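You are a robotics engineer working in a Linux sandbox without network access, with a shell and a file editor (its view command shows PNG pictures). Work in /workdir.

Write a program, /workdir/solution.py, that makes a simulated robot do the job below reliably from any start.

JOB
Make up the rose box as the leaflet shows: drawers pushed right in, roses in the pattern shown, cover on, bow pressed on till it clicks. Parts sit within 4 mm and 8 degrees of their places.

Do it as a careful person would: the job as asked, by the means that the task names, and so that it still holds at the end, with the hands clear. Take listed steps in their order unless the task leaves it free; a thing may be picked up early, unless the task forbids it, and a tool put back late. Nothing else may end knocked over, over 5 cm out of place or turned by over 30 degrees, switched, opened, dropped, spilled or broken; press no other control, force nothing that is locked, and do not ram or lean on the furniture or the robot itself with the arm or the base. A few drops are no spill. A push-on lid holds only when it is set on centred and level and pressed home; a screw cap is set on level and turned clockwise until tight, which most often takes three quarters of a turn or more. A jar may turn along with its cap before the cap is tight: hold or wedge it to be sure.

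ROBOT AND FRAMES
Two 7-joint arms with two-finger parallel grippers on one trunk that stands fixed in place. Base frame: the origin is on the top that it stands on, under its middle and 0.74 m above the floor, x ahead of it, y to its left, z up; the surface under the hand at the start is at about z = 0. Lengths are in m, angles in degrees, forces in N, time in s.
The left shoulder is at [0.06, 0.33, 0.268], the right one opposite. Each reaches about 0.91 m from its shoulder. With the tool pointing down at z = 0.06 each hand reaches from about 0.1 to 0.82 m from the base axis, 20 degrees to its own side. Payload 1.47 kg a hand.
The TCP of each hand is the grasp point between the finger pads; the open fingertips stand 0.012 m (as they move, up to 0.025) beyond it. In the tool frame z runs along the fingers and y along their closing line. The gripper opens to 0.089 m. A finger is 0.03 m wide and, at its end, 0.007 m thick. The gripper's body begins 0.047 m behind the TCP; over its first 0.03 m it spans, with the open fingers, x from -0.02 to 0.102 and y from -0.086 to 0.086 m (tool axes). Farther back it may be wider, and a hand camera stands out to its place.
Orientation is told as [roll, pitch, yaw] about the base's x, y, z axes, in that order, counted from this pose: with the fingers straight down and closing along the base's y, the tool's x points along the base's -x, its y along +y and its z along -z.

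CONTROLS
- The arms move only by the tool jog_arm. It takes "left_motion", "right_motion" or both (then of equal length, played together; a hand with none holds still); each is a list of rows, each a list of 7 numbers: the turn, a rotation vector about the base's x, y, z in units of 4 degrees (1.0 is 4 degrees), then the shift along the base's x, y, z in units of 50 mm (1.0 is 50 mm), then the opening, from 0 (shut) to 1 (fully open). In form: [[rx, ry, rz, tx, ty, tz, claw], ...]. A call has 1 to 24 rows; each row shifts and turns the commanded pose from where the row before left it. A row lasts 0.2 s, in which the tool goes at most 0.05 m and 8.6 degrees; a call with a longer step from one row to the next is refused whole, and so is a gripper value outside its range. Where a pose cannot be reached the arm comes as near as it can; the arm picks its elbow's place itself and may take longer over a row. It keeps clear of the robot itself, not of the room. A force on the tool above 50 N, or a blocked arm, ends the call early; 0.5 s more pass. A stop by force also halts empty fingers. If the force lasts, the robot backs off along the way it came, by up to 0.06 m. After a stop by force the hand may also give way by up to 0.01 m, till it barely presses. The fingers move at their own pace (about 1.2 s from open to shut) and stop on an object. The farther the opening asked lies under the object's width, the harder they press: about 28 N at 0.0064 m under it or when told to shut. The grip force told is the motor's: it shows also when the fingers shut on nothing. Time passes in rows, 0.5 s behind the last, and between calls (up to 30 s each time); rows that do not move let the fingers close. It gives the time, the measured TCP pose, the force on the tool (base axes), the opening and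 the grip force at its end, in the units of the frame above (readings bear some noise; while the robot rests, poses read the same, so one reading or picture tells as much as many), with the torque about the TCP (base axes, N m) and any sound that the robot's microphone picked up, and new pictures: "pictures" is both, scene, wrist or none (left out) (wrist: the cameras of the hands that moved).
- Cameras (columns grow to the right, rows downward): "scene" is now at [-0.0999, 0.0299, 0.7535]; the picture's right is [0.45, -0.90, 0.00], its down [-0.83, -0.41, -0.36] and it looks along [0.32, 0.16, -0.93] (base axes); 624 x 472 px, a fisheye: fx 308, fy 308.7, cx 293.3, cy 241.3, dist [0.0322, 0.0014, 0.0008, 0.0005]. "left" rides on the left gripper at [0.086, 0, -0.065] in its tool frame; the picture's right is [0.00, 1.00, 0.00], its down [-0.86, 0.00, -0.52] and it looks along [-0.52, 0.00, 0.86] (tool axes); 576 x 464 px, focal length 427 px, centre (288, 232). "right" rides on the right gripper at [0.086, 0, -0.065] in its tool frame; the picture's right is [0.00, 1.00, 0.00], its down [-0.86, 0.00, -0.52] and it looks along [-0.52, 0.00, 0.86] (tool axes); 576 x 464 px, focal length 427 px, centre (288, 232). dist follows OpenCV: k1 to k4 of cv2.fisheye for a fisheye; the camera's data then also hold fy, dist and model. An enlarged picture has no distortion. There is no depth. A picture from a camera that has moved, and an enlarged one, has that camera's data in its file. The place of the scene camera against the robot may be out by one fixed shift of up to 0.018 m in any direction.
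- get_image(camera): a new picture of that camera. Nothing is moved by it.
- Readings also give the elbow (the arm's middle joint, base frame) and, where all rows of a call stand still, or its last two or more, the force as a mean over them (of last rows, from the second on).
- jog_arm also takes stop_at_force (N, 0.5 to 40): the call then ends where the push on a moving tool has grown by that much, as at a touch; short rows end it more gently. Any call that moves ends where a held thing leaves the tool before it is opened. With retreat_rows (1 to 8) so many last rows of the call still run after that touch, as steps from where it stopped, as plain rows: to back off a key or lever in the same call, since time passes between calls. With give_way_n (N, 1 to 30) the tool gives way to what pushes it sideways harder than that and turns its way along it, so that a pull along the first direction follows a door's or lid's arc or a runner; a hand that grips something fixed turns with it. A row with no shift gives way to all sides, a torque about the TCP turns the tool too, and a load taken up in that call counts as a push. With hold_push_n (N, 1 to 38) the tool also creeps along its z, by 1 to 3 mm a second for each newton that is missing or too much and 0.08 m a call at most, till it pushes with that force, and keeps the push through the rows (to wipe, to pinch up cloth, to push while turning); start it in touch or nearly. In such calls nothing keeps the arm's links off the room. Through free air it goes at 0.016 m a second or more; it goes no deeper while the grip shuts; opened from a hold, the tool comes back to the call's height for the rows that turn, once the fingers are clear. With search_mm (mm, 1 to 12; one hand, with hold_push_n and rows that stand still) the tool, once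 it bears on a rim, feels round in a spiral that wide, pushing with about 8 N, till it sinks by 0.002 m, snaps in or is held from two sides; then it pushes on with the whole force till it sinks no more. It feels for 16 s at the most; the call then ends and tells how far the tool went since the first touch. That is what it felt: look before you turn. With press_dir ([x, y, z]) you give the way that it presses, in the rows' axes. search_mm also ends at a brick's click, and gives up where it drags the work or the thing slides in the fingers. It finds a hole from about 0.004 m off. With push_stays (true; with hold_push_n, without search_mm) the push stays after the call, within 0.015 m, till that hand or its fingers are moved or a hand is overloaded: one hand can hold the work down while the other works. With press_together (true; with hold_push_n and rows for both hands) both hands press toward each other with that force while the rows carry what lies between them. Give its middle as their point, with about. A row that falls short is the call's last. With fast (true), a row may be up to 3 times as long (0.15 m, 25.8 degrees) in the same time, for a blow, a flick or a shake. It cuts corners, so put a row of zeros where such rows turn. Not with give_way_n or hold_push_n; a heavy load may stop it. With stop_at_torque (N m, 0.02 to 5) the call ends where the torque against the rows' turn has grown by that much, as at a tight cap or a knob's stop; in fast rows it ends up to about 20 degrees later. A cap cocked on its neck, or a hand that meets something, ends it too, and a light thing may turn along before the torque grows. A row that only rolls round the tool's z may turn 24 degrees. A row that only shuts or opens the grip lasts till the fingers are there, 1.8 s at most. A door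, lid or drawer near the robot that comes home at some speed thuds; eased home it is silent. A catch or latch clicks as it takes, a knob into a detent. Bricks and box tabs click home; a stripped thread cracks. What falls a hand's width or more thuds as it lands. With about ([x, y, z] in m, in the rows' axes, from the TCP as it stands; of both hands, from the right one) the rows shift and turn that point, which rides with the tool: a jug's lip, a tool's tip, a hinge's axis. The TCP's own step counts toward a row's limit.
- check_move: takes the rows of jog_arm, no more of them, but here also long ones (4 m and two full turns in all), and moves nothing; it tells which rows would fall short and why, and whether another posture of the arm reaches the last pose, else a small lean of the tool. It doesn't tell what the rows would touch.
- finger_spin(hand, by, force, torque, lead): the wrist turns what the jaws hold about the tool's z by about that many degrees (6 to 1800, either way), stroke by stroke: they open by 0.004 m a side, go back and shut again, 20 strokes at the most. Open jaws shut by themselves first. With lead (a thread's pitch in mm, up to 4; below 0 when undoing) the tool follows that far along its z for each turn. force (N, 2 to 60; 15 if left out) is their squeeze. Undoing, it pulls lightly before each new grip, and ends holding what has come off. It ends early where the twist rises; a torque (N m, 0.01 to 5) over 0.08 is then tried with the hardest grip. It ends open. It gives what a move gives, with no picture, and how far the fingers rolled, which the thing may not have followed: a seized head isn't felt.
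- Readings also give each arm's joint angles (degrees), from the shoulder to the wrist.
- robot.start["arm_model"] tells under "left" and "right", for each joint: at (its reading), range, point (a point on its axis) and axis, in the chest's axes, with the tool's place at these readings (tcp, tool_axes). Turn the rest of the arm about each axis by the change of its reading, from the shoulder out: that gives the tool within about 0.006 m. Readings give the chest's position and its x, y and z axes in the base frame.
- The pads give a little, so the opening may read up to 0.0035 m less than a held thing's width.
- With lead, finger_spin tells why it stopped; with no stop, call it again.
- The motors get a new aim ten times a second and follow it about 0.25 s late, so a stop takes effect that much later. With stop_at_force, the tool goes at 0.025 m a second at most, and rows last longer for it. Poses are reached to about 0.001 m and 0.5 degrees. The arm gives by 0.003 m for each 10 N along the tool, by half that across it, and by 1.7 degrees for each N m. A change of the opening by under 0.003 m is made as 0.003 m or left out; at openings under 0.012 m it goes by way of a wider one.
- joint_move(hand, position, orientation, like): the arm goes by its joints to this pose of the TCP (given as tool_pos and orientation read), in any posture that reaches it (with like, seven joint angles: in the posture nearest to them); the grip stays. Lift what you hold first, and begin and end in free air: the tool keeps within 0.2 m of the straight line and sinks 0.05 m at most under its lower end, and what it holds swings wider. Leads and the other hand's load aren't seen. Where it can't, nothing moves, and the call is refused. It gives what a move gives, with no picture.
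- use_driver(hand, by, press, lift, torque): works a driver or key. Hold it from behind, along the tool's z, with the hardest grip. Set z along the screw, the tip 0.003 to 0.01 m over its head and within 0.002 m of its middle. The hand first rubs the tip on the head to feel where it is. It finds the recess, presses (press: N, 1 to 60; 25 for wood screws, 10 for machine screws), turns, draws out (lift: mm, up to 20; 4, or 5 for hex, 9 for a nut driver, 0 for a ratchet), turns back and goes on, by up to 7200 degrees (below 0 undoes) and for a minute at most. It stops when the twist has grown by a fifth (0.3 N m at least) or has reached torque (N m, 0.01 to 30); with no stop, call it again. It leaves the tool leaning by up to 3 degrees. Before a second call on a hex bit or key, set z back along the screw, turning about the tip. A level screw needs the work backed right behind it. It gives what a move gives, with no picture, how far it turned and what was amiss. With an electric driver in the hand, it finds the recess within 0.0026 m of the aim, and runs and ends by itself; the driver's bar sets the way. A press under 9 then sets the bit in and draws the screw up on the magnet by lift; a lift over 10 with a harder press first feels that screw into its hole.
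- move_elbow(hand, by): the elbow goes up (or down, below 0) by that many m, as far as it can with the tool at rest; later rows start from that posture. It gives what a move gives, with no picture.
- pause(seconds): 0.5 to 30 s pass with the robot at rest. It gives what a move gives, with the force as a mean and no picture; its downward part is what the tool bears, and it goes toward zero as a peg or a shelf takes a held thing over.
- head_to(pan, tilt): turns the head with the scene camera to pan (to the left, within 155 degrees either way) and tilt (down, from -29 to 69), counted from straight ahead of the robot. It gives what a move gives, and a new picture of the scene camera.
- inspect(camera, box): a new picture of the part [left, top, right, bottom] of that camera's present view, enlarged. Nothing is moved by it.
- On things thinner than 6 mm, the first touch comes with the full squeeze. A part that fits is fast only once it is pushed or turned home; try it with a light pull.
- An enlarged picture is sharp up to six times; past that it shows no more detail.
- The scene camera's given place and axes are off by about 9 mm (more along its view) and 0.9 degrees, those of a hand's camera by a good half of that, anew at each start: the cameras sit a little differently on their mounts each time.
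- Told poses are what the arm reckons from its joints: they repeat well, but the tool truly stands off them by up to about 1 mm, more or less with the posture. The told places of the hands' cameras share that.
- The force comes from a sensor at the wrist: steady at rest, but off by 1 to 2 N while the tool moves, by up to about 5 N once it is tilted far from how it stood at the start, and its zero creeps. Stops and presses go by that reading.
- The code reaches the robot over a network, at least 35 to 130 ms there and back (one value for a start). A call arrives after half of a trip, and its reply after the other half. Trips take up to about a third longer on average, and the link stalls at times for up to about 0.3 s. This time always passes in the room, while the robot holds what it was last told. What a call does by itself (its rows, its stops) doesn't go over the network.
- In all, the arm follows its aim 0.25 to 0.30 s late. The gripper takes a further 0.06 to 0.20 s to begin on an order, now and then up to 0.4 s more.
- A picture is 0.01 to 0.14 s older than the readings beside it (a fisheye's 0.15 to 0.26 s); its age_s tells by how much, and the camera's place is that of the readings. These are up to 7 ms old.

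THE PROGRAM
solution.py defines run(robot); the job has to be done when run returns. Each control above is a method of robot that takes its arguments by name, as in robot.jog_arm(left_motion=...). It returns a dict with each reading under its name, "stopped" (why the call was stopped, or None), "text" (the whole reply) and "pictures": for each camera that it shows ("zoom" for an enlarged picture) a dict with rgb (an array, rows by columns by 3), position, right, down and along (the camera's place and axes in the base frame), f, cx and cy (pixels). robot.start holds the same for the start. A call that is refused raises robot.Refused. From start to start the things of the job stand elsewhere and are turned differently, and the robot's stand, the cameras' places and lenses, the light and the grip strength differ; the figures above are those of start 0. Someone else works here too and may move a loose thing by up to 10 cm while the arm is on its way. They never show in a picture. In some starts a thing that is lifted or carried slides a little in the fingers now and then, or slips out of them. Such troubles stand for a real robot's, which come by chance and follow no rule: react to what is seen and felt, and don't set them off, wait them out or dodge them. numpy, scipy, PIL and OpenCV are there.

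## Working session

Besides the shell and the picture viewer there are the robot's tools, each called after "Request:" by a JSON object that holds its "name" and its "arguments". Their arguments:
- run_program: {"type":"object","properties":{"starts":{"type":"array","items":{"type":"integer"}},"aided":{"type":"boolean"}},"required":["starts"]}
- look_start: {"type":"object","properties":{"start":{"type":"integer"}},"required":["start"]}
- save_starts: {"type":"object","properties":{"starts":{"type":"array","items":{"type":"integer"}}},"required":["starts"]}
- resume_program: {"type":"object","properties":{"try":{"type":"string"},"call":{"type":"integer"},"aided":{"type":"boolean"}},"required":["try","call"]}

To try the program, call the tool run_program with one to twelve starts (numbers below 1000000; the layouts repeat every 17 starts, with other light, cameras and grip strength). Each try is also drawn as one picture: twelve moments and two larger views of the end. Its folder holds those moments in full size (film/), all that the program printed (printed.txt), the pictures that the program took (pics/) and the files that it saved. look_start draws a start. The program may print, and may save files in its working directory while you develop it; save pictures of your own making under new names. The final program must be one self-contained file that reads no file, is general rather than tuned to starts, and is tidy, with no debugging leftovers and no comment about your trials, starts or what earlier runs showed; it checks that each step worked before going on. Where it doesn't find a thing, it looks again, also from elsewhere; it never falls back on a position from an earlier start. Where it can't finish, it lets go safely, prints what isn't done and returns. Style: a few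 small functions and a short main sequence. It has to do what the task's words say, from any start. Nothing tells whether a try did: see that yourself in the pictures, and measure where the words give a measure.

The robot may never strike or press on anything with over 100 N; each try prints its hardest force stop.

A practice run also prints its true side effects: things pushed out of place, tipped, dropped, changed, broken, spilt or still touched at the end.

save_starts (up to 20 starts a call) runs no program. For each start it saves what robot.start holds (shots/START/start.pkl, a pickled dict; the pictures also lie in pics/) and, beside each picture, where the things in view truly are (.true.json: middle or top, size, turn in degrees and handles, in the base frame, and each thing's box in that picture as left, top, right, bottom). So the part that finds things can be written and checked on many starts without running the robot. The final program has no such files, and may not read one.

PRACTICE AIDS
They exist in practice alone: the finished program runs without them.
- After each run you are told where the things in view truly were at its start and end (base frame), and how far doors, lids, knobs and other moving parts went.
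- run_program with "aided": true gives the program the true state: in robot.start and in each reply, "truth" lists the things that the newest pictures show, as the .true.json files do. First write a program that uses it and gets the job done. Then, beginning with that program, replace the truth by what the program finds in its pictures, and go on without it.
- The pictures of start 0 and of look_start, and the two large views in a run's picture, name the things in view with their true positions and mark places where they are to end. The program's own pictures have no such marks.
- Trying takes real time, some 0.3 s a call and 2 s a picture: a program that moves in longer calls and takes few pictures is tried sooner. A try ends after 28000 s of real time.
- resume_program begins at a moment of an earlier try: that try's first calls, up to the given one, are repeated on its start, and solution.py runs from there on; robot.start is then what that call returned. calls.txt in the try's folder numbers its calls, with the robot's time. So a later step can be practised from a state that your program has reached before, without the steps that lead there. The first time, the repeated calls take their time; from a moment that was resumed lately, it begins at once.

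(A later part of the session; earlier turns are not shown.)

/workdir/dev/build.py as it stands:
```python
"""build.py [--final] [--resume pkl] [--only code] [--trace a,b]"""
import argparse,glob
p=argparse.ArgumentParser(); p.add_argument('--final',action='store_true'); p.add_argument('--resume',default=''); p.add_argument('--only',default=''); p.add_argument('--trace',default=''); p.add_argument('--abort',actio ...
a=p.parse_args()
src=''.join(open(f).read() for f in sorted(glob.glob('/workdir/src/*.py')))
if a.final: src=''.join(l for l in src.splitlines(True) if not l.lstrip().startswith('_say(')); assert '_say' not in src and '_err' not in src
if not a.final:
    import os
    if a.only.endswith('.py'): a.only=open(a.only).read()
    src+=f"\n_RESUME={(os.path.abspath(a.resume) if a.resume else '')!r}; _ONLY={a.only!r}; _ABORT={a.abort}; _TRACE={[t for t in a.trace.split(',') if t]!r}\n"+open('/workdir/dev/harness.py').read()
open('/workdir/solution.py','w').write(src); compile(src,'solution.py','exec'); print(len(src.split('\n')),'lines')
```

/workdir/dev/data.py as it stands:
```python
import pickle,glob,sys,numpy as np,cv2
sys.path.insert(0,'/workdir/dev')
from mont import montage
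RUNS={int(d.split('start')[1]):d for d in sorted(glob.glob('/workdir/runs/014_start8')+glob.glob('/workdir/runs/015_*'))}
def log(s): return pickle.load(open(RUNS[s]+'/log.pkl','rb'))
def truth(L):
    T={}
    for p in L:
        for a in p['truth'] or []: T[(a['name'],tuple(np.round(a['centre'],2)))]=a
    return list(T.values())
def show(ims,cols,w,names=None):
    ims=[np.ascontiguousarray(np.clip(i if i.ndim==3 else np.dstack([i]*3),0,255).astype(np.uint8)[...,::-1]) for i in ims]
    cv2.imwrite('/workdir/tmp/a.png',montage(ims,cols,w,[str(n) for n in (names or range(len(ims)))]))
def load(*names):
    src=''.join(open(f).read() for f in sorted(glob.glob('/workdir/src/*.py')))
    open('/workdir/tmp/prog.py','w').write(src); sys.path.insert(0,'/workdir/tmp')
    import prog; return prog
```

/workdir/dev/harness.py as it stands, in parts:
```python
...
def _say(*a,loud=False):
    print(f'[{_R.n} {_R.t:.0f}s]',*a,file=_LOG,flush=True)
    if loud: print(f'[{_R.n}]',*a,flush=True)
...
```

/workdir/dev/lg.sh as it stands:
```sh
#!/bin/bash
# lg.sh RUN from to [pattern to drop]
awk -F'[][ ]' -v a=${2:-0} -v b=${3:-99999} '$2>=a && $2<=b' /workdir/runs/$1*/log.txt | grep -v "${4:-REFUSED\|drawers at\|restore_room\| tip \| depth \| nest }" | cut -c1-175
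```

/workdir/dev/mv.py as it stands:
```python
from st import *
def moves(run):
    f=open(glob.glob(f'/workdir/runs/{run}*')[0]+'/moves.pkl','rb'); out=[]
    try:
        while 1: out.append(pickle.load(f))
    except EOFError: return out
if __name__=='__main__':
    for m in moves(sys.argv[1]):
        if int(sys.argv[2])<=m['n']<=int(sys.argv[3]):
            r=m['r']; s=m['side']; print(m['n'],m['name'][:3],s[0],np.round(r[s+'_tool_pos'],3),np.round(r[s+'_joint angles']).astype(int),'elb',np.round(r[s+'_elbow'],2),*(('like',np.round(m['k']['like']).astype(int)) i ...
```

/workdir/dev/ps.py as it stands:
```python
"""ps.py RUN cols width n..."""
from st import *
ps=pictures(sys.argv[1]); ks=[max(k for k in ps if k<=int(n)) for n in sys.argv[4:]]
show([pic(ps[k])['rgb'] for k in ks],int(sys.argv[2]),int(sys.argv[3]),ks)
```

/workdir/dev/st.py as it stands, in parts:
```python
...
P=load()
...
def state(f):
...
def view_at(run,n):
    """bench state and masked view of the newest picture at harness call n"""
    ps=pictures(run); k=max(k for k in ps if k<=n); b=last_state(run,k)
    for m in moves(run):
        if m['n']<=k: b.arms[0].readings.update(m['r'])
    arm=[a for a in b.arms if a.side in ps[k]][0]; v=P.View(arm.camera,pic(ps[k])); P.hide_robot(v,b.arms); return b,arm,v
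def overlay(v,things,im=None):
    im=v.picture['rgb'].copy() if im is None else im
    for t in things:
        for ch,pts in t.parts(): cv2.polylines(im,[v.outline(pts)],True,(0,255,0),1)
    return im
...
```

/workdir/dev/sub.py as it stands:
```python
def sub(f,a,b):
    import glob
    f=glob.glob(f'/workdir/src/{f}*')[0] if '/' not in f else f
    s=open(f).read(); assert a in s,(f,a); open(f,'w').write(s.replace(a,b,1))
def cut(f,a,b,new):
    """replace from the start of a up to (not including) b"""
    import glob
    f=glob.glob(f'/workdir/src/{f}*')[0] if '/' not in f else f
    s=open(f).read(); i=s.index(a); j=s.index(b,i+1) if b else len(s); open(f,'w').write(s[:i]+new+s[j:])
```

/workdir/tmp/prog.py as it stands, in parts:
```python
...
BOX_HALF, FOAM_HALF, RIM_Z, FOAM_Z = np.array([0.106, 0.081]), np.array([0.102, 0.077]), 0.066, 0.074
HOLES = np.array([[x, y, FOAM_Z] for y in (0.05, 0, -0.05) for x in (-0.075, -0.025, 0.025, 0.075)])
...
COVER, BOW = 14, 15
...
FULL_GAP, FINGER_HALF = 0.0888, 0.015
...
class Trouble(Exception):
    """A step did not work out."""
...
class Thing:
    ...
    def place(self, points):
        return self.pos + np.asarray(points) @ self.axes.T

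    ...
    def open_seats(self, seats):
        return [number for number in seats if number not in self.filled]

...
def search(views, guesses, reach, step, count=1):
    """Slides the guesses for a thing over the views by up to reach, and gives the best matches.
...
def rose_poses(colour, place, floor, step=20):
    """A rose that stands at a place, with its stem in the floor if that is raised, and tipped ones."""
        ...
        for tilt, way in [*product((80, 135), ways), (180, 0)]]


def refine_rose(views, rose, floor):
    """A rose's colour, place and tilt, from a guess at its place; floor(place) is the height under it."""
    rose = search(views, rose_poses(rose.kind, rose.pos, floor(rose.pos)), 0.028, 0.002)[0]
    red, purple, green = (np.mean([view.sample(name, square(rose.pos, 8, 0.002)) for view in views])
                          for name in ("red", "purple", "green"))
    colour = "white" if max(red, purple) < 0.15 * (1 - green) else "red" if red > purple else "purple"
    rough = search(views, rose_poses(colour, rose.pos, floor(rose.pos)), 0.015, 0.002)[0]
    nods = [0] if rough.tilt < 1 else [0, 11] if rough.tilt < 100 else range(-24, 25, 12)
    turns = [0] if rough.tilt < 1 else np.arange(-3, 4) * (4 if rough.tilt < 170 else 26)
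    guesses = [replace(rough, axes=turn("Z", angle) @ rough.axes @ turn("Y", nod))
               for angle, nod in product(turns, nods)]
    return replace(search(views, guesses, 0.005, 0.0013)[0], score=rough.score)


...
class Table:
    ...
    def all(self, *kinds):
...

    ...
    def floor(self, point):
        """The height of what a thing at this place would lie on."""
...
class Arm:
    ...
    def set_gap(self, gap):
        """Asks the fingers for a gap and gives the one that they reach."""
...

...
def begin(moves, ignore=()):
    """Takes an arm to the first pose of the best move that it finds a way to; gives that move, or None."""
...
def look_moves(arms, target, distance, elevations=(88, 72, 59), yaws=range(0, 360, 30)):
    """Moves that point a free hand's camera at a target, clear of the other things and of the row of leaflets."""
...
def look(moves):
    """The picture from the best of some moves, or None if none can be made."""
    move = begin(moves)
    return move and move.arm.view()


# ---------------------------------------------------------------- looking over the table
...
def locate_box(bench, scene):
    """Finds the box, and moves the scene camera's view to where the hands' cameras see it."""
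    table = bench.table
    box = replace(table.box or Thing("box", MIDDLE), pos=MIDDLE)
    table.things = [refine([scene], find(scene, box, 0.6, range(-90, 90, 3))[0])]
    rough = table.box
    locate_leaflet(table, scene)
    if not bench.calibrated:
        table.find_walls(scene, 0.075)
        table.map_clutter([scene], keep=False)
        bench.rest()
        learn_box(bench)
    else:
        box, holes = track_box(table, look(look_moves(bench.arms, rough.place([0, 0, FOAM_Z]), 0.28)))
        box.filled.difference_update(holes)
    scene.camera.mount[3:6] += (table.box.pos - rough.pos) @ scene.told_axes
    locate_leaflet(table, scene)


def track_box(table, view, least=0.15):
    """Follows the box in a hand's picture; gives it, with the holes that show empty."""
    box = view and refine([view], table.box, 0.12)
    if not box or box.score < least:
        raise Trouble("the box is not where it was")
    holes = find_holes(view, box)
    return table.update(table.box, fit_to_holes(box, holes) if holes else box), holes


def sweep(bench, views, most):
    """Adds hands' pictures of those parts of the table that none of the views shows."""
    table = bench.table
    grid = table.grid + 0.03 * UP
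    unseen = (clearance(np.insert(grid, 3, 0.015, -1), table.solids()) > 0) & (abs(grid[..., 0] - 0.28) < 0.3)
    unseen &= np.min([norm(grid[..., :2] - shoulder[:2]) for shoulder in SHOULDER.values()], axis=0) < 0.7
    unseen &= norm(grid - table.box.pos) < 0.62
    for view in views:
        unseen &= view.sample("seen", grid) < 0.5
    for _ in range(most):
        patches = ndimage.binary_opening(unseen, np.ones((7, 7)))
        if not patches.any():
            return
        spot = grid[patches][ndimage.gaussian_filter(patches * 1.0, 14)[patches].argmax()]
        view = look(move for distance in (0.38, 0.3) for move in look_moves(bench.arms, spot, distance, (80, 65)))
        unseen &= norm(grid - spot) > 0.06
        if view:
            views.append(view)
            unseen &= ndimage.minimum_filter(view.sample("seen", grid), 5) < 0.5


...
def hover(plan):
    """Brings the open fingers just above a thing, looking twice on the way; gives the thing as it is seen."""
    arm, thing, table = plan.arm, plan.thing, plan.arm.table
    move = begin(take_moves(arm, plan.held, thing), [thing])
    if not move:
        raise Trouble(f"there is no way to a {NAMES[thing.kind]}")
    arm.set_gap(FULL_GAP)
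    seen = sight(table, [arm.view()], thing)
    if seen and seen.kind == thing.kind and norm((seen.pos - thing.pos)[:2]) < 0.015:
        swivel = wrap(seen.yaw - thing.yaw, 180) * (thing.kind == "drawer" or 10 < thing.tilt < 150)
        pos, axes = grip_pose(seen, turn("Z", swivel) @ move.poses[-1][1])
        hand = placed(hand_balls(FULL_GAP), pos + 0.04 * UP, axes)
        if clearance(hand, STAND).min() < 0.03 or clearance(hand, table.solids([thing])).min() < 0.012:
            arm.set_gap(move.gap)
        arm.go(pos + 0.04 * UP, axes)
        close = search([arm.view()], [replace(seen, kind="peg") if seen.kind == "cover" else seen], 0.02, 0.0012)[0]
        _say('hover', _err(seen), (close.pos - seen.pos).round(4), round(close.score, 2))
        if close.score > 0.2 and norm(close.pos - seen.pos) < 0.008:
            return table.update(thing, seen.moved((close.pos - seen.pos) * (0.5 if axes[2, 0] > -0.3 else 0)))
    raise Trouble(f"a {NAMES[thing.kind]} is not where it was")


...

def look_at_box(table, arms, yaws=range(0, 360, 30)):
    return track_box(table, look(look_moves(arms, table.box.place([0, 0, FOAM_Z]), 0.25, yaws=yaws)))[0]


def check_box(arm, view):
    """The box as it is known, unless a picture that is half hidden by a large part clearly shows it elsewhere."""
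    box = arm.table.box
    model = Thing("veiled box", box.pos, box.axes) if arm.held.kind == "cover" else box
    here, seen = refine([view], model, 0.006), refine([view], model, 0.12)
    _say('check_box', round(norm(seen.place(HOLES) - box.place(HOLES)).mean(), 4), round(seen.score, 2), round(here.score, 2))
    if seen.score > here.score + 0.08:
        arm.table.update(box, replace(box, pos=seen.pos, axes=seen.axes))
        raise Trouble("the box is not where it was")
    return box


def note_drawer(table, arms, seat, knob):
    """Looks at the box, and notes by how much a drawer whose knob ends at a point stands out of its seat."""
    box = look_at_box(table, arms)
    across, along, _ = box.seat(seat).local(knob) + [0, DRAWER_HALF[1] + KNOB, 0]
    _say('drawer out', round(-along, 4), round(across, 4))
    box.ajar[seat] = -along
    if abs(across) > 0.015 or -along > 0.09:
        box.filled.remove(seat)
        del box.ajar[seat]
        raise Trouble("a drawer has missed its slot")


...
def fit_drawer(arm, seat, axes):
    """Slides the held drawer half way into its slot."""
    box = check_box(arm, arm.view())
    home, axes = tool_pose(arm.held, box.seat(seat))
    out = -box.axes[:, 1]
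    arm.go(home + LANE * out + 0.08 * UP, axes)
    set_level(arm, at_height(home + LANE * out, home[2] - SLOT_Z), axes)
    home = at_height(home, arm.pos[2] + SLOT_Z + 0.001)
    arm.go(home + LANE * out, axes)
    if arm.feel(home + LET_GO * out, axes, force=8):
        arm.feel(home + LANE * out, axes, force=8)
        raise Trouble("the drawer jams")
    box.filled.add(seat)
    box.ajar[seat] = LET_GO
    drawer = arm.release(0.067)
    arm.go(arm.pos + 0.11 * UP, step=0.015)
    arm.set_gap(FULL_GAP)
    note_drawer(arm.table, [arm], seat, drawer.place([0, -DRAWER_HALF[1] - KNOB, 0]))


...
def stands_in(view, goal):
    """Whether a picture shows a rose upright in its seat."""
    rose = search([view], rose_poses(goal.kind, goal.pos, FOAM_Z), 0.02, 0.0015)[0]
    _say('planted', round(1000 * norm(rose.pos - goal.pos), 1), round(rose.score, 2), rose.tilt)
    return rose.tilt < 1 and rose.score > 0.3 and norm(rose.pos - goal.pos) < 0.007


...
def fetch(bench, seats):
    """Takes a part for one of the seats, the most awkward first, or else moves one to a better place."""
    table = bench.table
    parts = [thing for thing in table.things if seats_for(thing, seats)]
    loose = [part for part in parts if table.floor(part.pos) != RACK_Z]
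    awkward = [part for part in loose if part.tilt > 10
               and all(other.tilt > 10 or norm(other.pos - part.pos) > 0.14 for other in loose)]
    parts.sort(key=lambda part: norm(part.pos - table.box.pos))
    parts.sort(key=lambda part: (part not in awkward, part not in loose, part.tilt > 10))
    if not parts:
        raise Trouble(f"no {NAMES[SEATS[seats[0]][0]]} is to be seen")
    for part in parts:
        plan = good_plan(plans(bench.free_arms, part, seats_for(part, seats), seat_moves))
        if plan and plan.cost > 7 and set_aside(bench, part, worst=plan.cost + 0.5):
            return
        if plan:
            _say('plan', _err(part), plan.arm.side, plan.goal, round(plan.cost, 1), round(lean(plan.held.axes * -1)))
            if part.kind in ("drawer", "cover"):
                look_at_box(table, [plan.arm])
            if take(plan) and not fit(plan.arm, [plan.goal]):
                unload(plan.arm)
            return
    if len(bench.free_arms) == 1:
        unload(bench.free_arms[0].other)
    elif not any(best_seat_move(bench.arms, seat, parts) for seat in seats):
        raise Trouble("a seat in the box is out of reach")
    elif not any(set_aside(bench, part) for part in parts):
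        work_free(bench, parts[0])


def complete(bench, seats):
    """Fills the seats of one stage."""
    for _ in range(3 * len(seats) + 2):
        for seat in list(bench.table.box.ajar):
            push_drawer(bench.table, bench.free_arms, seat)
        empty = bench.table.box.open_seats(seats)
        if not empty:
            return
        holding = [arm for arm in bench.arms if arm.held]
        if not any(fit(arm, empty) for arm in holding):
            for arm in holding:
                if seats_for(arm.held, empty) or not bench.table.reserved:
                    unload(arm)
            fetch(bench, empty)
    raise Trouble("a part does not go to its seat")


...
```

View /workdir/tmp/a.png

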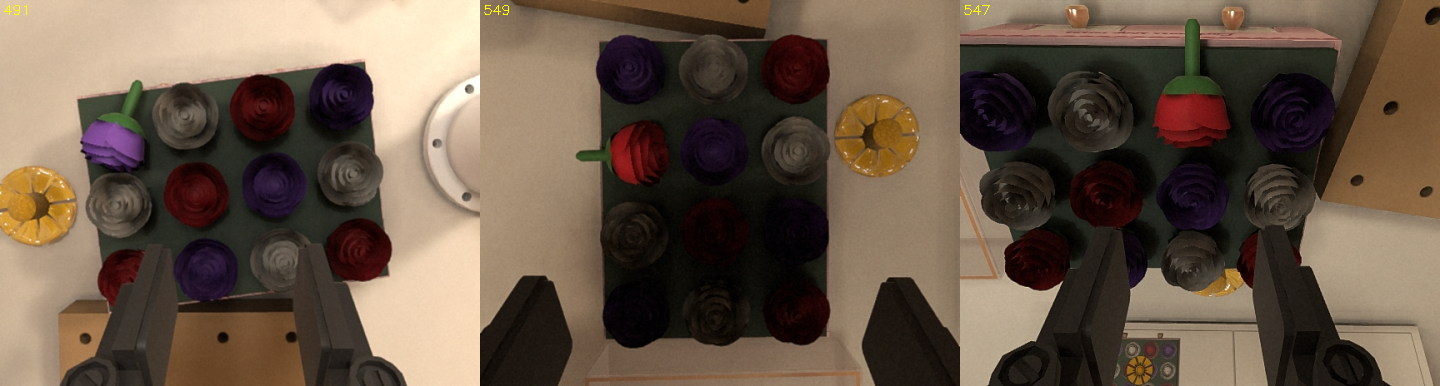

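```bash
cd /workdir/dev; grep -n "look_at_box\|track_box" ../src/*.py; python3 - <<'EOF'
from sub import *
cut('50','def look_at_box','def check_box','')
sub('30','''        box, holes = track_box(table, look(look_moves(bench.arms, rough.place([0, 0, FOAM_Z]), 0.28)))
        box.filled.difference_update(holes)
''','''        look_at_box(table, bench.arms, 0.28)
''')
sub('30','def track_box(table, view, least=0.15):','def track_box(table, view):')
sub('30','box.score < least:','box.score < 0.15:')
sub('30','''def sweep(''','''def rose_near(view, goal):
    """How the rose at one of the box's seats stands or lies in a picture."""
    return search([view], rose_poses(goal.kind, goal.pos, FOAM_Z), 0.02, 0.0015)[0]


def look_at_box(table, arms, distance=0.25):
    """Follows the box from above, and strikes off the roses that are not in their holes after all."""
    view = look(look_moves(arms, table.box.place([0, 0, FOAM_Z]), distance))
    box, holes = track_box(table, view)
    for seat in box.filled.intersection(range(len(HOLES))) if COVER not in box.filled else ():
        rose = rose_near(view, box.seat(seat))
        if seat in holes or rose.tilt > 1 and rose.score > 0.5:
            _say('STRUCK OFF', seat, seat in holes, round(rose.score, 2), loud=True)
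            box.filled.remove(seat)
    return box


def sweep(''')
sub('50','''    rose = search([view], rose_poses(goal.kind, goal.pos, FOAM_Z), 0.02, 0.0015)[0]
    _say('planted\'''','''    rose = rose_near(view, goal)
    _say('planted\'''')
sub('50','''    arm.set_gap(FULL_GAP)
    note_drawer(arm.table''','''    note_drawer(arm.table''')
sub('50','''        arm.set_gap(FULL_GAP)
        note_drawer(table''','''        note_drawer(table''')
sub('20','''    move = begin(moves)
    return move and move.arm.view()''','''    move = begin(moves)
    if move:
        move.arm.set_gap(FULL_GAP)
    return move and move.arm.view()''')
sub('90','''            if part.kind in ("drawer", "cover"):
                look_at_box(table, [plan.arm])
''','''            if part.kind in ("drawer", "cover"):
                look_at_box(table, [plan.arm])
            if part.kind == "cover" and table.box.open_seats(range(COVER)):
                raise Trouble("a rose has left its hole")
''')
EOF
cd ..; python3 dev/build.py --resume runs/042_start57/state_615_survey.pkl --abort
```

```text
../src/30_survey.py:88:        box, holes = track_box(table, look(look_moves(bench.arms, rough.place([0, 0, FOAM_Z]), 0.28)))
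../src/30_survey.py:94:def track_box(table, view, least=0.15):
../src/50_fitting.py:29:def look_at_box(table, arms, yaws=range(0, 360, 30)):
../src/50_fitting.py:30:    return track_box(table, look(look_moves(arms, table.box.place([0, 0, FOAM_Z]), 0.25, yaws=yaws)))[0]
../src/50_fitting.py:47:    box = look_at_box(table, arms)
../src/50_fitting.py:166:    box, holes = track_box(arm.table, view)
../src/60_room.py:23:        box = look_at_box(table, arms)
../src/90_main.py:33:                look_at_box(table, [plan.arm])
2371 lines
```

Request:
{"name": "resume_program", "arguments": {"try": "runs/042_start57", "call": 615, "aided": true}}

```text
start 57: the program ran to its end; ended at 5530 s after 1377 calls; force stops 0; side effects: none; picture: runs/044_start57/film.png
truly, at the start (base frame, m): rose box middle [0.256, -0.053, 0.037], turned -93.0 degrees; soap drawer middle [0.43, -0.129, 0.015], turned -170.0 degrees; soap drawer middle [0.607, -0.296, 0.015], turned 141.0 degrees; soap rose middle [0.529, 0.236, 0.034], turned 149.0 degrees; soap rose middle [0.436, 0.163, 0.038], turned -87.0 degrees; soap rose middle [0.439, 0.105, 0.038], turned -87.0 degrees; soap rose middle [0.482, 0.311, 0.031], turned -17.0 degrees; soap rose middle [0.378, 0.16, 0.038], turned -87.0 degrees; soap rose middle [0.381, 0.103, 0.038], turned -87.0 degrees; soap rose middle [0.308, 0.4, 0.016], turned 3.0 degrees; soap rose middle [0.32, 0.158, 0.038], turned -87.0 degrees; soap rose middle [0.323, 0.1, 0.038], turned -87.0 degrees; soap rose middle [0.117, 0.226, 0.031], turned 178.0 degrees; soap rose middle [0.262, 0.155, 0.038], turned -87.0 degrees; soap rose middle [0.265, 0.097, 0.038], turned -87.0 degrees; clear cover middle [0.291, -0.309, 0.037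], turned -1.0 degrees
truly, at the end (base frame, m): rose box middle [0.261, -0.054, 0.037], turned -96.0 degrees; soap drawer middle [0.228, -0.001, 0.019], turned -96.0 degrees; soap drawer middle [0.219, -0.1, 0.019], turned -96.0 degrees; soap rose middle [0.214, -0.025, 0.078], turned 69.0 degrees; soap rose middle [0.208, -0.074, 0.078], turned -63.0 degrees; soap rose middle [0.204, -0.124, 0.078], turned -92.0 degrees; soap rose middle [0.304, -0.134, 0.078], turned -21.0 degrees; soap rose middle [0.254, -0.129, 0.078], turned -111.0 degrees; soap rose middle [0.219, 0.025, 0.078], turned -65.0 degrees; soap rose middle [0.318, 0.016, 0.078], turned -33.0 degrees; soap rose middle [0.269, 0.02, 0.078], turned -76.0 degrees; soap rose middle [0.264, -0.029, 0.078], turned -84.0 degrees; soap rose middle [0.259, -0.079, 0.078], turned 159.0 degrees; soap rose middle [0.313, -0.034, 0.078], turned -61.0 degrees; soap rose middle [0.309, -0.084, 0.078], turned -80.0 degrees; clear cover middle [0.261, -0.054, 0.103], turned 84.0 degrees
[624] STRUCK OFF 6 False 0.76
Looking again: the fingers met something above a red rose.
Looking again: a part does not go to its seat.
Looking again: a part does not go to its seat.
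Looking again: a part does not go to its seat.
Looking again: a part does not go to its seat.
Looking again: a part does not go to its seat.
Looking again: a part does not go to its seat.
Looking again: a part does not go to its seat.
Looking again: a part does not go to its seat.
Looking again: a part does not go to its seat.
Looking again: a part does not go to its seat.
The rose box is made up.
[1992] END real 6254s cpu 3636s
```

```bash
cd /workdir/dev; bash lg.sh 044_start57 600 900 "REFUSED\|drawers at\|restore_room" | cut -c1-150 | head -60;  bash lg.sh 044_start57 1850 2000 "REFUSED\|drawers at\|restore_room\|nest\|text" | cut -c1-150 | head -30
```

```text
[624 1089s] STRUCK OFF 6 False 0.76
[648 1128s] surveyed walls [0.71, 0.48, 2.0] missing {} real 63s
[655 1150s] == fetch [6] real 80 cpu 11
[655 1150s] set aside red(0.262,-0.068,0.093 y46 t80 s0.76)<0.6,-0.2 t77> right [0.41 0.03 0.02] 11.1 110
[661 1187s] hover red(0.263,-0.066,0.093 y0 s0.77)<11.8,12.4 t77> [ 0.0008 -0.0002  0.    ] 0.56
[662 1188s] == fetch [6] real 152 cpu 63
[662 1188s] plan red(0.263,-0.066,0.093 y0 s0.77)<12.2,12.3 t77> right 6 2.0 180
[667 1194s] hover red(0.260,-0.068,0.093 y50 t80 s0.79)<-0.1,-1.3 t77> [0.0007 0.0002 0.    ] 0.72
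[668 1195s] == fetch [6] real 157 cpu 63
[668 1195s] set aside red(0.261,-0.068,0.093 y50 t80 s0.79)<0.3,-1.2 t77> right [ 0.37 -0.17  0.02] 10.8 120
[673 1232s] hover red(0.263,-0.065,0.093 y0 s0.76)<11.6,12.5 t77> [-0.0002  0.0007  0.    ] 0.42
[674 1233s] == fetch [6] real 229 cpu 117
[674 1233s] plan red(0.263,-0.065,0.093 y0 s0.76)<11.5,12.9 t77> right 6 2.0 180
[679 1238s] hover red(0.260,-0.068,0.093 y50 t80 s0.79)<-0.1,-1.2 t77> [0.0004 0.0002 0.    ] 0.73
[680 1239s] == fetch [6] real 234 cpu 118
[680 1239s] set aside red(0.260,-0.068,0.093 y50 t80 s0.79)<0.1,-1.1 t77> right [0.41 0.03 0.02] 10.8 110
[685 1277s] hover red(0.263,-0.065,0.093 y0 s0.78)<11.9,12.6 t77> [-0.0002  0.0004  0.    ] 0.64
[686 1278s] == fetch [6] real 302 cpu 167
[686 1278s] plan red(0.263,-0.065,0.093 y0 s0.78)<11.8,12.8 t77> right 6 1.9 180
[691 1283s] hover red(0.260,-0.068,0.093 y50 t80 s0.79)<-0.1,-1.2 t77> [0.0009 0.0003 0.    ] 0.73
[692 1284s] == fetch [6] real 306 cpu 167
[692 1284s] set aside red(0.261,-0.068,0.093 y50 t80 s0.79)<0.3,-1.0 t77> right [ 0.37 -0.17  0.02] 10.8 120
[697 1321s] hover red(0.263,-0.065,0.093 y0 s0.78)<11.6,12.6 t77> [0.0007 0.0006 0.    ] 0.48
[698 1323s] == fetch [6] real 381 cpu 223
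[698 1323s] plan red(0.263,-0.065,0.093 y0 s0.78)<11.9,13.0 t77> right 6 2.0 180
[703 1327s] hover red(0.260,-0.068,0.093 y50 t80 s0.78)<-0.1,-1.4 t77> [0.0003 0.0003 0.    ] 0.73
[704 1329s] == fetch [6] real 386 cpu 224
[704 1329s] set aside red(0.260,-0.068,0.093 y50 t80 s0.78)<0.1,-1.3 t77> right [0.41 0.03 0.02] 10.9 110
[709 1366s] hover red(0.263,-0.065,0.093 y0 s0.78)<11.6,12.7 t77> [0.0005 0.0005 0.    ] 0.62
[710 1367s] == fetch [6] real 457 cpu 275
[710 1367s] plan red(0.263,-0.065,0.093 y0 s0.78)<11.9,12.9 t77> right 6 1.9 180
[715 1372s] hover red(0.260,-0.068,0.093 y50 t80 s0.79)<0.0,-1.1 t77> [0.0004 0.0004 0.    ] 0.73
[716 1373s] == fetch [6] real 462 cpu 276
[716 1373s] set aside red(0.261,-0.068,0.093 y50 t80 s0.79)<0.2,-0.9 t77> left [0.41 0.03 0.02] 10.8 110
[721 1413s] hover red(0.262,-0.068,0.093 y46 t80 s0.80)<0.6,-0.4 t77> [-0.0001 -0.0001  0.    ] 0.75
[724 1418s] TROUBLE the fingers met something above a red rose | take:1581 < set_aside:1656 < <genexpr>:2177 < fetch:2177
[748 1454s] surveyed walls [0.71, 0.48, 2.0] missing {} real 578s
[748 1454s] == fetch [6] real 578 cpu 336
[748 1454s] set aside red(0.261,-0.068,0.093 y50 t80 s0.81)<0.3,-0.7 t77> right [ 0.49 -0.23  0.02] 10.8 110
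[753 1494s] hover red(0.263,-0.065,0.093 y0 s0.77)<11.6,12.5 t77> [0.0006 0.0001 0.    ] 0.68
[754 1495s] == fetch [6] real 648 cpu 386
[754 1495s] plan red(0.263,-0.065,0.093 y0 s0.77)<11.9,12.6 t77> right 6 2.0 180
[758 1499s] hover red(0.260,-0.068,0.093 y50 t80 s0.79)<0.0,-1.4 t77> [0.0006 0.0001 0.    ] 0.73
[759 1500s] == fetch [6] real 652 cpu 387
[759 1500s] set aside red(0.261,-0.068,0.093 y50 t80 s0.79)<0.3,-1.3 t77> right [ 0.41 -0.01  0.02] 10.8 110
[764 1538s] hover red(0.262,-0.065,0.093 y0 s0.77)<11.5,13.0 t77> [0.0009 0.0001 0.    ] 0.68
[765 1539s] == fetch [6] real 724 cpu 440
[765 1539s] plan red(0.263,-0.065,0.093 y0 s0.77)<11.9,13.1 t77> right 6 1.9 180
[770 1544s] hover red(0.260,-0.068,0.093 y50 t80 s0.78)<-0.1,-1.4 t77> [0.0005 0.0004 0.    ] 0.73
[771 1545s] == fetch [6] real 729 cpu 441
[771 1545s] set aside red(0.261,-0.068,0.093 y50 t80 s0.78)<0.2,-1.2 t77> right [ 0.41 -0.01  0.02] 10.6 110
[776 1582s] hover red(0.263,-0.066,0.093 y0 s0.78)<11.6,12.4 t77> [0.0003 0.0006 0.    ] 0.62
[777 1584s] == fetch [6] real 794 cpu 487
[777 1584s] plan red(0.263,-0.065,0.093 y0 s0.78)<11.8,12.7 t77> right 6 1.9 180
[782 1588s] hover red(0.260,-0.068,0.093 y50 t80 s0.79)<-0.0,-1.3 t77> [0.0004 0.0004 0.    ] 0.72
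[783 1590s] == fetch [6] real 799 cpu 487
[783 1590s] set aside red(0.261,-0.068,0.093 y50 t80 s0.79)<0.2,-1.1 t77> right [ 0.41 -0.01  0.02] 10.6 110
[788 1627s] hover red(0.263,-0.065,0.093 y0 s0.77)<11.8,12.5 t77> [0.     0.0004 0.    ] 0.64
[789 1628s] == fetch [6] real 863 cpu 532
[789 1628s] plan red(0.263,-0.065,0.093 y0 s0.77)<11.8,12.7 t77> right 6 1.9 180
[1857 5215s] surveyed walls [0.71, 0.48, 2.0] missing {} real 5828s
[1857 5215s] == fetch [6] real 5828 cpu 3497
[1857 5215s] set aside red(0.261,-0.068,0.093 y50 t80 s0.80)<0.2,-0.7 t77> right [ 0.49 -0.23  0.02] 10.9 110
[1863 5257s] hover red(0.263,-0.066,0.093 y0 s0.79)<11.7,12.1 t77> [0.0002 0.0011 0.    ] 0.62
[1864 5258s] == fetch [6] real 5900 cpu 3547
[1864 5258s] plan red(0.263,-0.065,0.093 y0 s0.79)<11.8,12.6 t77> right 6 4.3 150
[1869 5265s] hover red(0.261,-0.068,0.093 y46 t80 s0.80)<0.3,-0.5 t77> [0.0002 0.0003 0.    ] 0.76
[1870 5266s] == fetch [6] real 5907 cpu 3549
[1870 5266s] set aside red(0.261,-0.068,0.093 y46 t80 s0.80)<0.4,-0.4 t77> right [ 0.49 -0.23  0.02] 11.1 120
[1874 5304s] hover red(0.261,-0.069,0.093 y46 t80 s0.77)<0.1,-1.0 t77> [0.0005 0.0003 0.    ] 0.75
[1885 5329s] == fetch [6] real 6010 cpu 3596
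[1885 5329s] plan red(0.490,-0.230,0.020 y90 t80 s0.00)<5.0,-2.6 t80> right 6 2.9 150
[1890 5334s] hover red(0.487,-0.229,0.019 y-104 t91 s0.85)<-0.4,-0.5 t80> [ 0.0005 -0.0005  0.    ] 0.77
[1898 5346s] tip [24.4 -1.  57.1] [30.1  0.  54.6] True True 2 true [ 7.2 -0.1 32.6] t30 dyaw -16.6
[1901 5351s] depth 0.0001 [-1.3, 1.1, 1.0]
[1905 5356s] depth 0.028 [-1.2, 1.0, 0.9]
[1909 5361s] planted 1.8 0.97 0.0
[1909 5361s] == fetch [9] real 6049 cpu 3598
[1909 5361s] set aside red(0.408,-0.093,0.019 y102 t180 s0.86)<-1.2,-1.0 t180> right [ 0.49 -0.23  0.02] 8.1 50
[1915 5399s] hover red(0.409,-0.093,0.019 y102 t180 s0.88)<-0.3,-0.6 t180> [-0.0001  0.0009  0.    ] 0.71
[1925 5424s] == fetch [9] real 6124 cpu 3631
[1925 5424s] plan red(0.490,-0.230,0.020 y-90 t100 s0.00)<-2.0,0.4 t80> right 9 3.8 140
[1931 5431s] hover red(0.491,-0.230,0.019 y92 t80 s0.70)<-0.4,0.5 t80> [0.0003 0.     0.    ] 0.82
[1939 5446s] tip [17.8 -0.1 62.8] [16.6  0.  63.6] True True 1 true [ 6.1  0.2 34.9] t21 dyaw -47.0
[1941 5450s] depth 0.0263 [-1.4, 4.0, 0.0]
[1945 5454s] planted 1.9 0.94 0.0
[1945 5454s] == fetch [14] real 6159 cpu 3632
[1945 5454s] plan cover(0.291,-0.309,0.000 y-0 s0.60)<0.0,0.3 0.8> right 14 2.1 180
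[1952 5464s] hover cover(0.290,-0.309,0.000 y-1 s0.36)<-0.7,-0.0 0.4> [0.0016 0.0012 0.    ] 0.78
[1959 5475s] check_box 0.0039 0.55 0.55
```

```bash
cd /workdir/dev; cat > k44.py <<'EOF'
from st import *
np.set_printoptions(suppress=True,linewidth=160,precision=3)
run='044_start57'; ims=[]
th=[x for x in state('../runs/044_start57/state_655_fetch.pkl').table.things if x.is_rose and x.pos[2]>0.07][0]
vs=[]
for n in (659,661,665,671):
    b,arm,v=view_at(run,n); t=b.table; vs.append(v)
    s=P.refine_rose([v],th,t.floor); p=P.search([v],[th],0.01,0.0013)[0]
    print(n,'seen',s.pos,round(s.tilt),round(s.score,2),'prior',p.pos,round(p.score,2))
    ims.append(overlay(v,[p]))
s=P.refine_rose([vs[0],vs[2]],th,t.floor); print(s.pos,s.tilt,s.score)
show(ims,4,400)
EOF
python3 k44.py
```

```text
659 seen [ 0.263 -0.066  0.093] 0 0.77 prior [ 0.261 -0.067  0.093] 0.63
661 seen [ 0.264 -0.066  0.093] 0 0.69 prior [ 0.262 -0.067  0.093] 0.48
665 seen [ 0.26  -0.068  0.093] 80 0.78 prior [ 0.262 -0.068  0.093] 0.72
671 seen [ 0.263 -0.065  0.093] 0 0.77 prior [ 0.261 -0.067  0.093] 0.62
[ 0.262 -0.068  0.093] 80.0 0.7295747215274317
```

View /workdir/tmp/a.png

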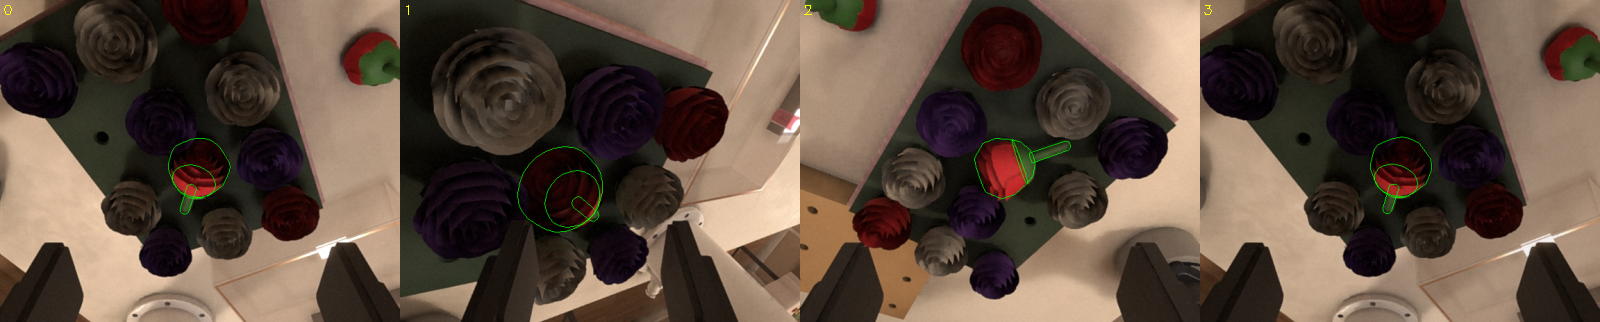

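```bash
cd /workdir/dev; python3 - <<'EOF'
from sub import *
sub('16','''    rose = search(views, rose_poses(rose.kind, rose.pos, floor(rose.pos)), 0.028, 0.002)[0]
''','''    lies = int(rose.tilt > 10 and rose.pos[2] > FOAM_Z)  # on the foam it would seem to stand if its stem were hidden
    rose = search(views, rose_poses(rose.kind, rose.pos, floor(rose.pos))[lies:], 0.028, 0.002)[0]
''')
sub('16','rough = search(views, rose_poses(colour, rose.pos, floor(rose.pos)), 0.015','rough = search(views, rose_poses(colour, rose.pos, floor(rose.pos))[lies:], 0.015')
sub('90','for _ in range(3 * len(seats) + 2):','for _ in range(2 * len(bench.table.box.open_seats(seats)) + 4):')
EOF
python3 k44.py; cd ..; python3 dev/build.py --resume runs/042_start57/state_615_survey.pkl --abort
```

```text
659 seen [ 0.261 -0.067  0.093] 80 0.67 prior [ 0.261 -0.067  0.093] 0.63
661 seen [ 0.262 -0.067  0.093] 80 0.57 prior [ 0.262 -0.067  0.093] 0.48
665 seen [ 0.26  -0.068  0.093] 80 0.78 prior [ 0.262 -0.068  0.093] 0.72
671 seen [ 0.261 -0.068  0.093] 80 0.67 prior [ 0.261 -0.067  0.093] 0.62
[ 0.262 -0.068  0.093] 80.0 0.7268328322995373
2372 lines
```

Request:
{"name": "resume_program", "arguments": {"try": "runs/042_start57", "call": 615, "aided": true}}

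```text
start 57: the program ran to its end; ended at 2066 s after 463 calls; force stops 1, the hardest at 50 N; side effects: none; picture: runs/045_start57/film.png
truly, at the start (base frame, m): rose box middle [0.256, -0.053, 0.037], turned -93.0 degrees; soap drawer middle [0.43, -0.129, 0.015], turned -170.0 degrees; soap drawer middle [0.607, -0.296, 0.015], turned 141.0 degrees; soap rose middle [0.529, 0.236, 0.034], turned 149.0 degrees; soap rose middle [0.436, 0.163, 0.038], turned -87.0 degrees; soap rose middle [0.439, 0.105, 0.038], turned -87.0 degrees; soap rose middle [0.482, 0.311, 0.031], turned -17.0 degrees; soap rose middle [0.378, 0.16, 0.038], turned -87.0 degrees; soap rose middle [0.381, 0.103, 0.038], turned -87.0 degrees; soap rose middle [0.308, 0.4, 0.016], turned 3.0 degrees; soap rose middle [0.32, 0.158, 0.038], turned -87.0 degrees; soap rose middle [0.323, 0.1, 0.038], turned -87.0 degrees; soap rose middle [0.117, 0.226, 0.031], turned 178.0 degrees; soap rose middle [0.262, 0.155, 0.038], turned -87.0 degrees; soap rose middle [0.265, 0.097, 0.038], turned -87.0 degrees; clear cover middle [0.291, -0.309, 0.037], turned -1.0 degrees
truly, at the end (base frame, m): rose box middle [0.263, -0.059, 0.037], turned -97.0 degrees; soap drawer middle [0.231, -0.004, 0.019], turned -97.0 degrees; soap drawer middle [0.219, -0.103, 0.019], turned -97.0 degrees; soap rose middle [0.215, -0.038, 0.088], turned -170.0 degrees; soap rose middle [0.211, -0.079, 0.079], turned -68.0 degrees; soap rose middle [0.204, -0.127, 0.078], turned -94.0 degrees; soap rose middle [0.303, -0.139, 0.078], turned -22.0 degrees; soap rose middle [0.253, -0.133, 0.078], turned -116.0 degrees; soap rose middle [0.222, 0.022, 0.078], turned -66.0 degrees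; soap rose middle [0.321, 0.01, 0.078], turned -34.0 degrees; soap rose middle [0.272, 0.016, 0.078], turned -77.0 degrees; soap rose middle [0.267, -0.034, 0.078], turned -88.0 degrees; soap rose middle [0.259, -0.083, 0.078], turned 159.0 degrees; soap rose middle [0.315, -0.04, 0.078], turned -62.0 degrees; soap rose middle [0.309, -0.089, 0.078], turned -81.0 degrees; clear cover middle [0.291, -0.309, 0.037], turned -1.0 degrees
[624] STRUCK OFF 6 False 0.75
Looking again: a rose does not stand in its hole.
Looking again: the fingers met something above a red rose.
Looking again: the fingers met something above a red rose.
Looking again: a red rose is not where it was.
Looking again: the fingers met something above a red rose.
Looking again: the fingers met something above a red rose.
[937]    text: stopped in row 9 (left hand): the force on the tool passed its limit at 50 N (the readings are from after the stop); the commanded pose is now the measured one
Looking again: the fingers met something above a red rose.
Looking again: the fingers met something above a red rose.
Looking again: a red rose is not where it was.
Looking again: the fingers met something above a red rose.
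Looking again: a red rose is not where it was.
Looking again: the fingers met something above a red rose.
Not done: front row, cover, bow.
[1078] END real 1154s cpu 348s
```

```bash
cd /workdir/dev; bash lg.sh 045_start57 600 1100 "REFUSED\|drawers at\|restore_room\|== fetch\|surveyed" | cut -c1-140 | head -70
```

```text
[624 1089s] STRUCK OFF 6 False 0.75
[655 1153s] set aside red(0.262,-0.068,0.093 y46 t80 s0.78)<0.4,-0.1 t77> right [ 0.37 -0.17  0.02] 11.4 110
[661 1191s] hover red(0.261,-0.067,0.093 y46 t80 s0.68)<0.1,0.3 t77> [-0.0004 -0.0009  0.    ] 0.42
[669 1209s] plan red(0.490,-0.270,0.020 y90 t80 s0.00)<6.0,-0.6 t80> right 6 3.0 150
[675 1219s] hover red(0.488,-0.270,0.019 y-112 t91 s0.72)<-0.1,-0.8 t80> [ 0.0007 -0.0009  0.    ] 0.75
[683 1231s] tip [24.6 -2.7 57.5] [30.  -0.  55.2] True True 2 true [ 6.7 -1.3 33.5] t31 dyaw -16.5
[685 1236s] depth 0.0261 [-0.2, 0.1, 0.8]
[689 1241s] planted 0.7 0.95 0.0
[689 1241s] set aside red(0.430,-0.130,0.020 y-45 t115 s0.00)<13.5,3.5 t80> right [ 0.43 -0.13  0.02] 7.0 100
[694 1250s] hover red(0.422,-0.128,0.019 y108 t80 s0.76)<0.1,0.7 t80> [-0.  0.  0.] 0.83
[695 1251s] plan red(0.422,-0.128,0.019 y108 t80 s0.76)<0.0,0.7 t80> right 9 2.9 150
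[700 1256s] hover red(0.421,-0.129,0.019 y108 t80 s0.78)<-0.3,0.4 t80> [ 0.0003 -0.0001  0.    ] 0.85
[708 1270s] tip [24.8  0.6 58.3] [23.  -0.  59.5] True True 1 true [ 7.6  0.  34. ] t30 dyaw -50.1
[711 1274s] depth 0.0022 [-0.4, 0.9, 0.8]
[715 1279s] depth 0.0031 [-0.3, 0.9, 1.1]
[719 1284s] depth 0.0034 [-0.6, 1.0, 0.7]
[726 1293s] depth 0.0259 [-0.3, 1.1, 0.7]
[730 1298s] planted 3.4 0.67 80.0
[730 1298s] TROUBLE a rose does not stand in its hole | plant_rose:1882 < fit:2145 < fetch:2171
[783 1389s] plan red(0.210,-0.021,0.093 y80 t80 s0.69)<-0.3,1.0 t30> left 9 5.1 140
[788 1399s] hover red(0.211,-0.020,0.093 y80 t80 s0.73)<0.2,-1.3 t69> [-0.0002  0.0001  0.    ] 0.7
[791 1404s] TROUBLE the fingers met something above a red rose | take:1582 < fetch:2171 < complete:2195
[815 1445s] plan red(0.211,-0.021,0.093 y84 t80 s0.66)<0.6,-1.2 t69> right 9 4.6 140
[820 1455s] hover red(0.211,-0.021,0.093 y80 t80 s0.72)<0.7,0.3 t30> [0.0004 0.0001 0.    ] 0.68
[823 1460s] TROUBLE the fingers met something above a red rose | take:1582 < fetch:2171 < complete:2195
[847 1498s] plan red(0.212,-0.022,0.093 y80 t80 s0.68)<0.5,-1.0 t69> left 9 6.1 140
[849 1505s] TROUBLE a red rose is not where it was | hover:1568 < take:1573 < fetch:2171
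[872 1540s] set aside red(0.212,-0.022,0.093 y80 t80 s0.68)<0.5,-1.1 t69> left [ 0.43 -0.13  0.02] 7.5 100
[876 1554s] hover red(0.212,-0.022,0.093 y80 t80 s0.67)<1.3,-0.8 t30> [0.0001 0.0006 0.    ] 0.56
[879 1559s] TROUBLE the fingers met something above a red rose | take:1582 < set_aside:1657 < fetch:2163
[903 1594s] set aside red(0.212,-0.022,0.093 y80 t80 s0.68)<0.5,-1.4 t69> right [ 0.49 -0.23  0.02] 7.8 110
[908 1620s] hover red(0.212,-0.023,0.093 y80 t80 s0.67)<1.3,-1.2 t30> [0.0004 0.0009 0.    ] 0.59
[911 1625s] TROUBLE the fingers met something above a red rose | take:1582 < set_aside:1657 < fetch:2163
[931 1656s] set aside red(0.212,-0.022,0.093 y80 t80 s0.67)<0.5,-1.4 t69> left [ 0.41 -0.07  0.02] 7.4 110
[935 1691s] hover red(0.212,-0.021,0.093 y80 t80 s0.66)<0.0,-0.4 t69> [-0.0002  0.0001  0.    ] 0.55
[937 1695s]    text: stopped in row 9 (left hand): the force on the tool passed its limit at 50 N (the readings are from after the stop); th
[938 1696s] TROUBLE the fingers met something above a red rose | take:1582 < set_aside:1657 < fetch:2163
[958 1728s] plan red(0.213,-0.022,0.093 y80 t80 s0.67)<0.2,-1.4 t69> left 9 7.8 140
[963 1762s] hover red(0.213,-0.021,0.093 y80 t80 s0.75)<-0.0,-0.8 t69> [-0.0003  0.0001  0.    ] 0.7
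[966 1766s] TROUBLE the fingers met something above a red rose | take:1582 < fetch:2171 < complete:2195
[986 1796s] plan red(0.214,-0.023,0.093 y80 t80 s0.67)<0.3,-1.4 t69> right 9 8.0 140
[991 1835s] hover red(0.214,-0.022,0.093 y80 t80 s0.67)<-0.0,-0.2 t69> [-0.0033 -0.0172  0.    ] 0.43
[991 1835s] TROUBLE a red rose is not where it was | hover:1568 < take:1573 < fetch:2171
[1014 1870s] plan red(0.214,-0.023,0.093 y80 t80 s0.69)<0.4,-1.4 t69> right 9 8.1 140
[1020 1909s] hover red(0.214,-0.023,0.093 y80 t80 s0.74)<-0.0,-1.2 t69> [ 0.0001 -0.0002  0.    ] 0.7
[1023 1914s] TROUBLE the fingers met something above a red rose | take:1582 < fetch:2171 < complete:2195
[1043 1943s] plan red(0.215,-0.026,0.093 y80 t80 s0.69)<-0.2,-2.1 t69> left 9 8.4 140
[1045 1976s] TROUBLE a red rose is not where it was | hover:1568 < take:1573 < fetch:2171
[1064 2006s] set aside red(0.216,-0.026,0.093 y80 t80 s0.67)<0.5,-2.1 t69> right [ 0.43 -0.13  0.02] 9.4 80
[1070 2048s] hover red(0.216,-0.026,0.093 y80 t80 s0.65)<0.0,-2.4 t69> [0.0003 0.0004 0.    ] 0.41
[1073 2053s] TROUBLE the fingers met something above a red rose | take:1582 < set_aside:1657 < fetch:2163
[1078 2066s] END real 1154s cpu 348s
```

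```bash
cd /workdir/dev; python3 ps.py 045_start57 4 400 708 730 788 935; python3 mv.py 045_start57 708 729 | cut -c1-40,95-140; python3 mv.py 045_start57 787 792 | cut -c1-150;  python3 mv.py 045_start57 933 938 | cut -c1-150
```

```text
709 jog r [ 0.208 -0.014  0.148] [ 46   0.8  1.2] 0.0307 
710 jog r [ 0.209 -0.015  0.136] [ 46   0.8  1. ] 0.0307 STOP
711 jog r [ 0.209 -0.014  0.135] [ 45   0.9  0.8] 0.0307 STOP
712 jog r [ 0.209 -0.015  0.148] [ 45   1.   0.8] 0.0307 
713 jog r [ 0.209 -0.014  0.148] [ 46   0.7  0.9] 0.0307 
714 jog r [ 0.209 -0.014  0.134] [ 46  10.7  1.1] 0.0307 STOP
715 jog r [ 0.209 -0.013  0.132] [ 46  10.9  1.1] 0.0307 STOP
716 jog r [ 0.209 -0.014  0.145] [ 46   0.8  0.8] 0.0307 
717 jog r [ 0.211 -0.009  0.143] [ 47  10.9  0.9] 0.0307 
718 jog r [ 0.21  -0.009  0.128] [ 47  10.9  0.8] 0.0307 STOP
719 jog r [ 0.21  -0.008  0.127] [ 47  11.   0.7] 0.0307 STOP
720 jog r [ 0.21  -0.009  0.141] [ 47  10.9  0.9] 0.0307 
721 jog r [ 0.21  -0.012  0.144] [ 49  21.2  0.8] 0.0307 
722 jog r [ 0.21  -0.012  0.122] [ 49  21.1  0.8] 0.0307 STOP
723 jog r [ 0.21  -0.011  0.12 ] [ 49  21.1  0.6] 0.0307 STOP
724 jog r [ 0.21  -0.011  0.118] [ 49  20.9  0.7] 0.0307 STOP
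725 jog r [ 0.21  -0.01   0.113] [ 49  21.   0.6] 0.0307 STOP
726 jog r [ 0.21  -0.011  0.105] [ 49  21.1  0.7] 0.0307 STOP
727 jog r [ 0.209 -0.012  0.107] [ 49  21.2  1.2] 0.042 
728 jog r [ 0.21  -0.012  0.146] [ 49  21.1  1. ] 0.042 
729 jog r [ 0.207 -0.044  0.21 ] [ 44 -30.8  0.9] 0.042 
787 jog l [ 0.212 -0.008  0.148] [  13  -34   44  162   86   48 -109] elb [-0.08  0.32  0.53] [-1.1 -0.1 -0.2] 0.0887 
789 jog l [ 0.212 -0.008  0.148] [  13  -34   44  162   86   48 -109] elb [-0.08  0.32  0.53] [-1.1  0.4 -0.2] 0.05 
790 jog l [ 0.213 -0.007  0.121] [  11  -27   47  162   92   43 -116] elb [-0.05  0.31  0.55] [-1.6  0.2  0.6] 0.05 STOP
791 jog l [ 0.214 -0.007  0.12 ] [  11  -26   47  162   92   43 -117] elb [-0.04  0.31  0.55] [-2.6  1.3  3.2] 0.05 STOP
792 jog l [ 0.213 -0.006  0.2  ] [ 14 -42  36 160  76  56 -98] elb [-0.11  0.34  0.51] [-1.1  0.2 -0.3] 0.05 
934 jog l [ 0.212 -0.018  0.153] [ 37 -18  28 149  22  42 128] elb [0.01 0.34 0.56] [-0.6 -0.2  0. ] 0.0887 
936 jog l [ 0.212 -0.018  0.153] [ 37 -18  28 149  22  42 128] elb [0.01 0.34 0.56] [-0.6 -0.3  0. ] 0.05 
937 jog l [ 0.212 -0.018  0.124] [ 36 -14  29 151  22  35 128] elb [0.02 0.32 0.56] [-1.1  0.   0.6] 0.05 STOP
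938 jog l [ 0.212 -0.019  0.124] [ 36 -14  29 151  22  35 128] elb [0.02 0.32 0.56] [-2.   0.1  2. ] 0.0495 STOP
```

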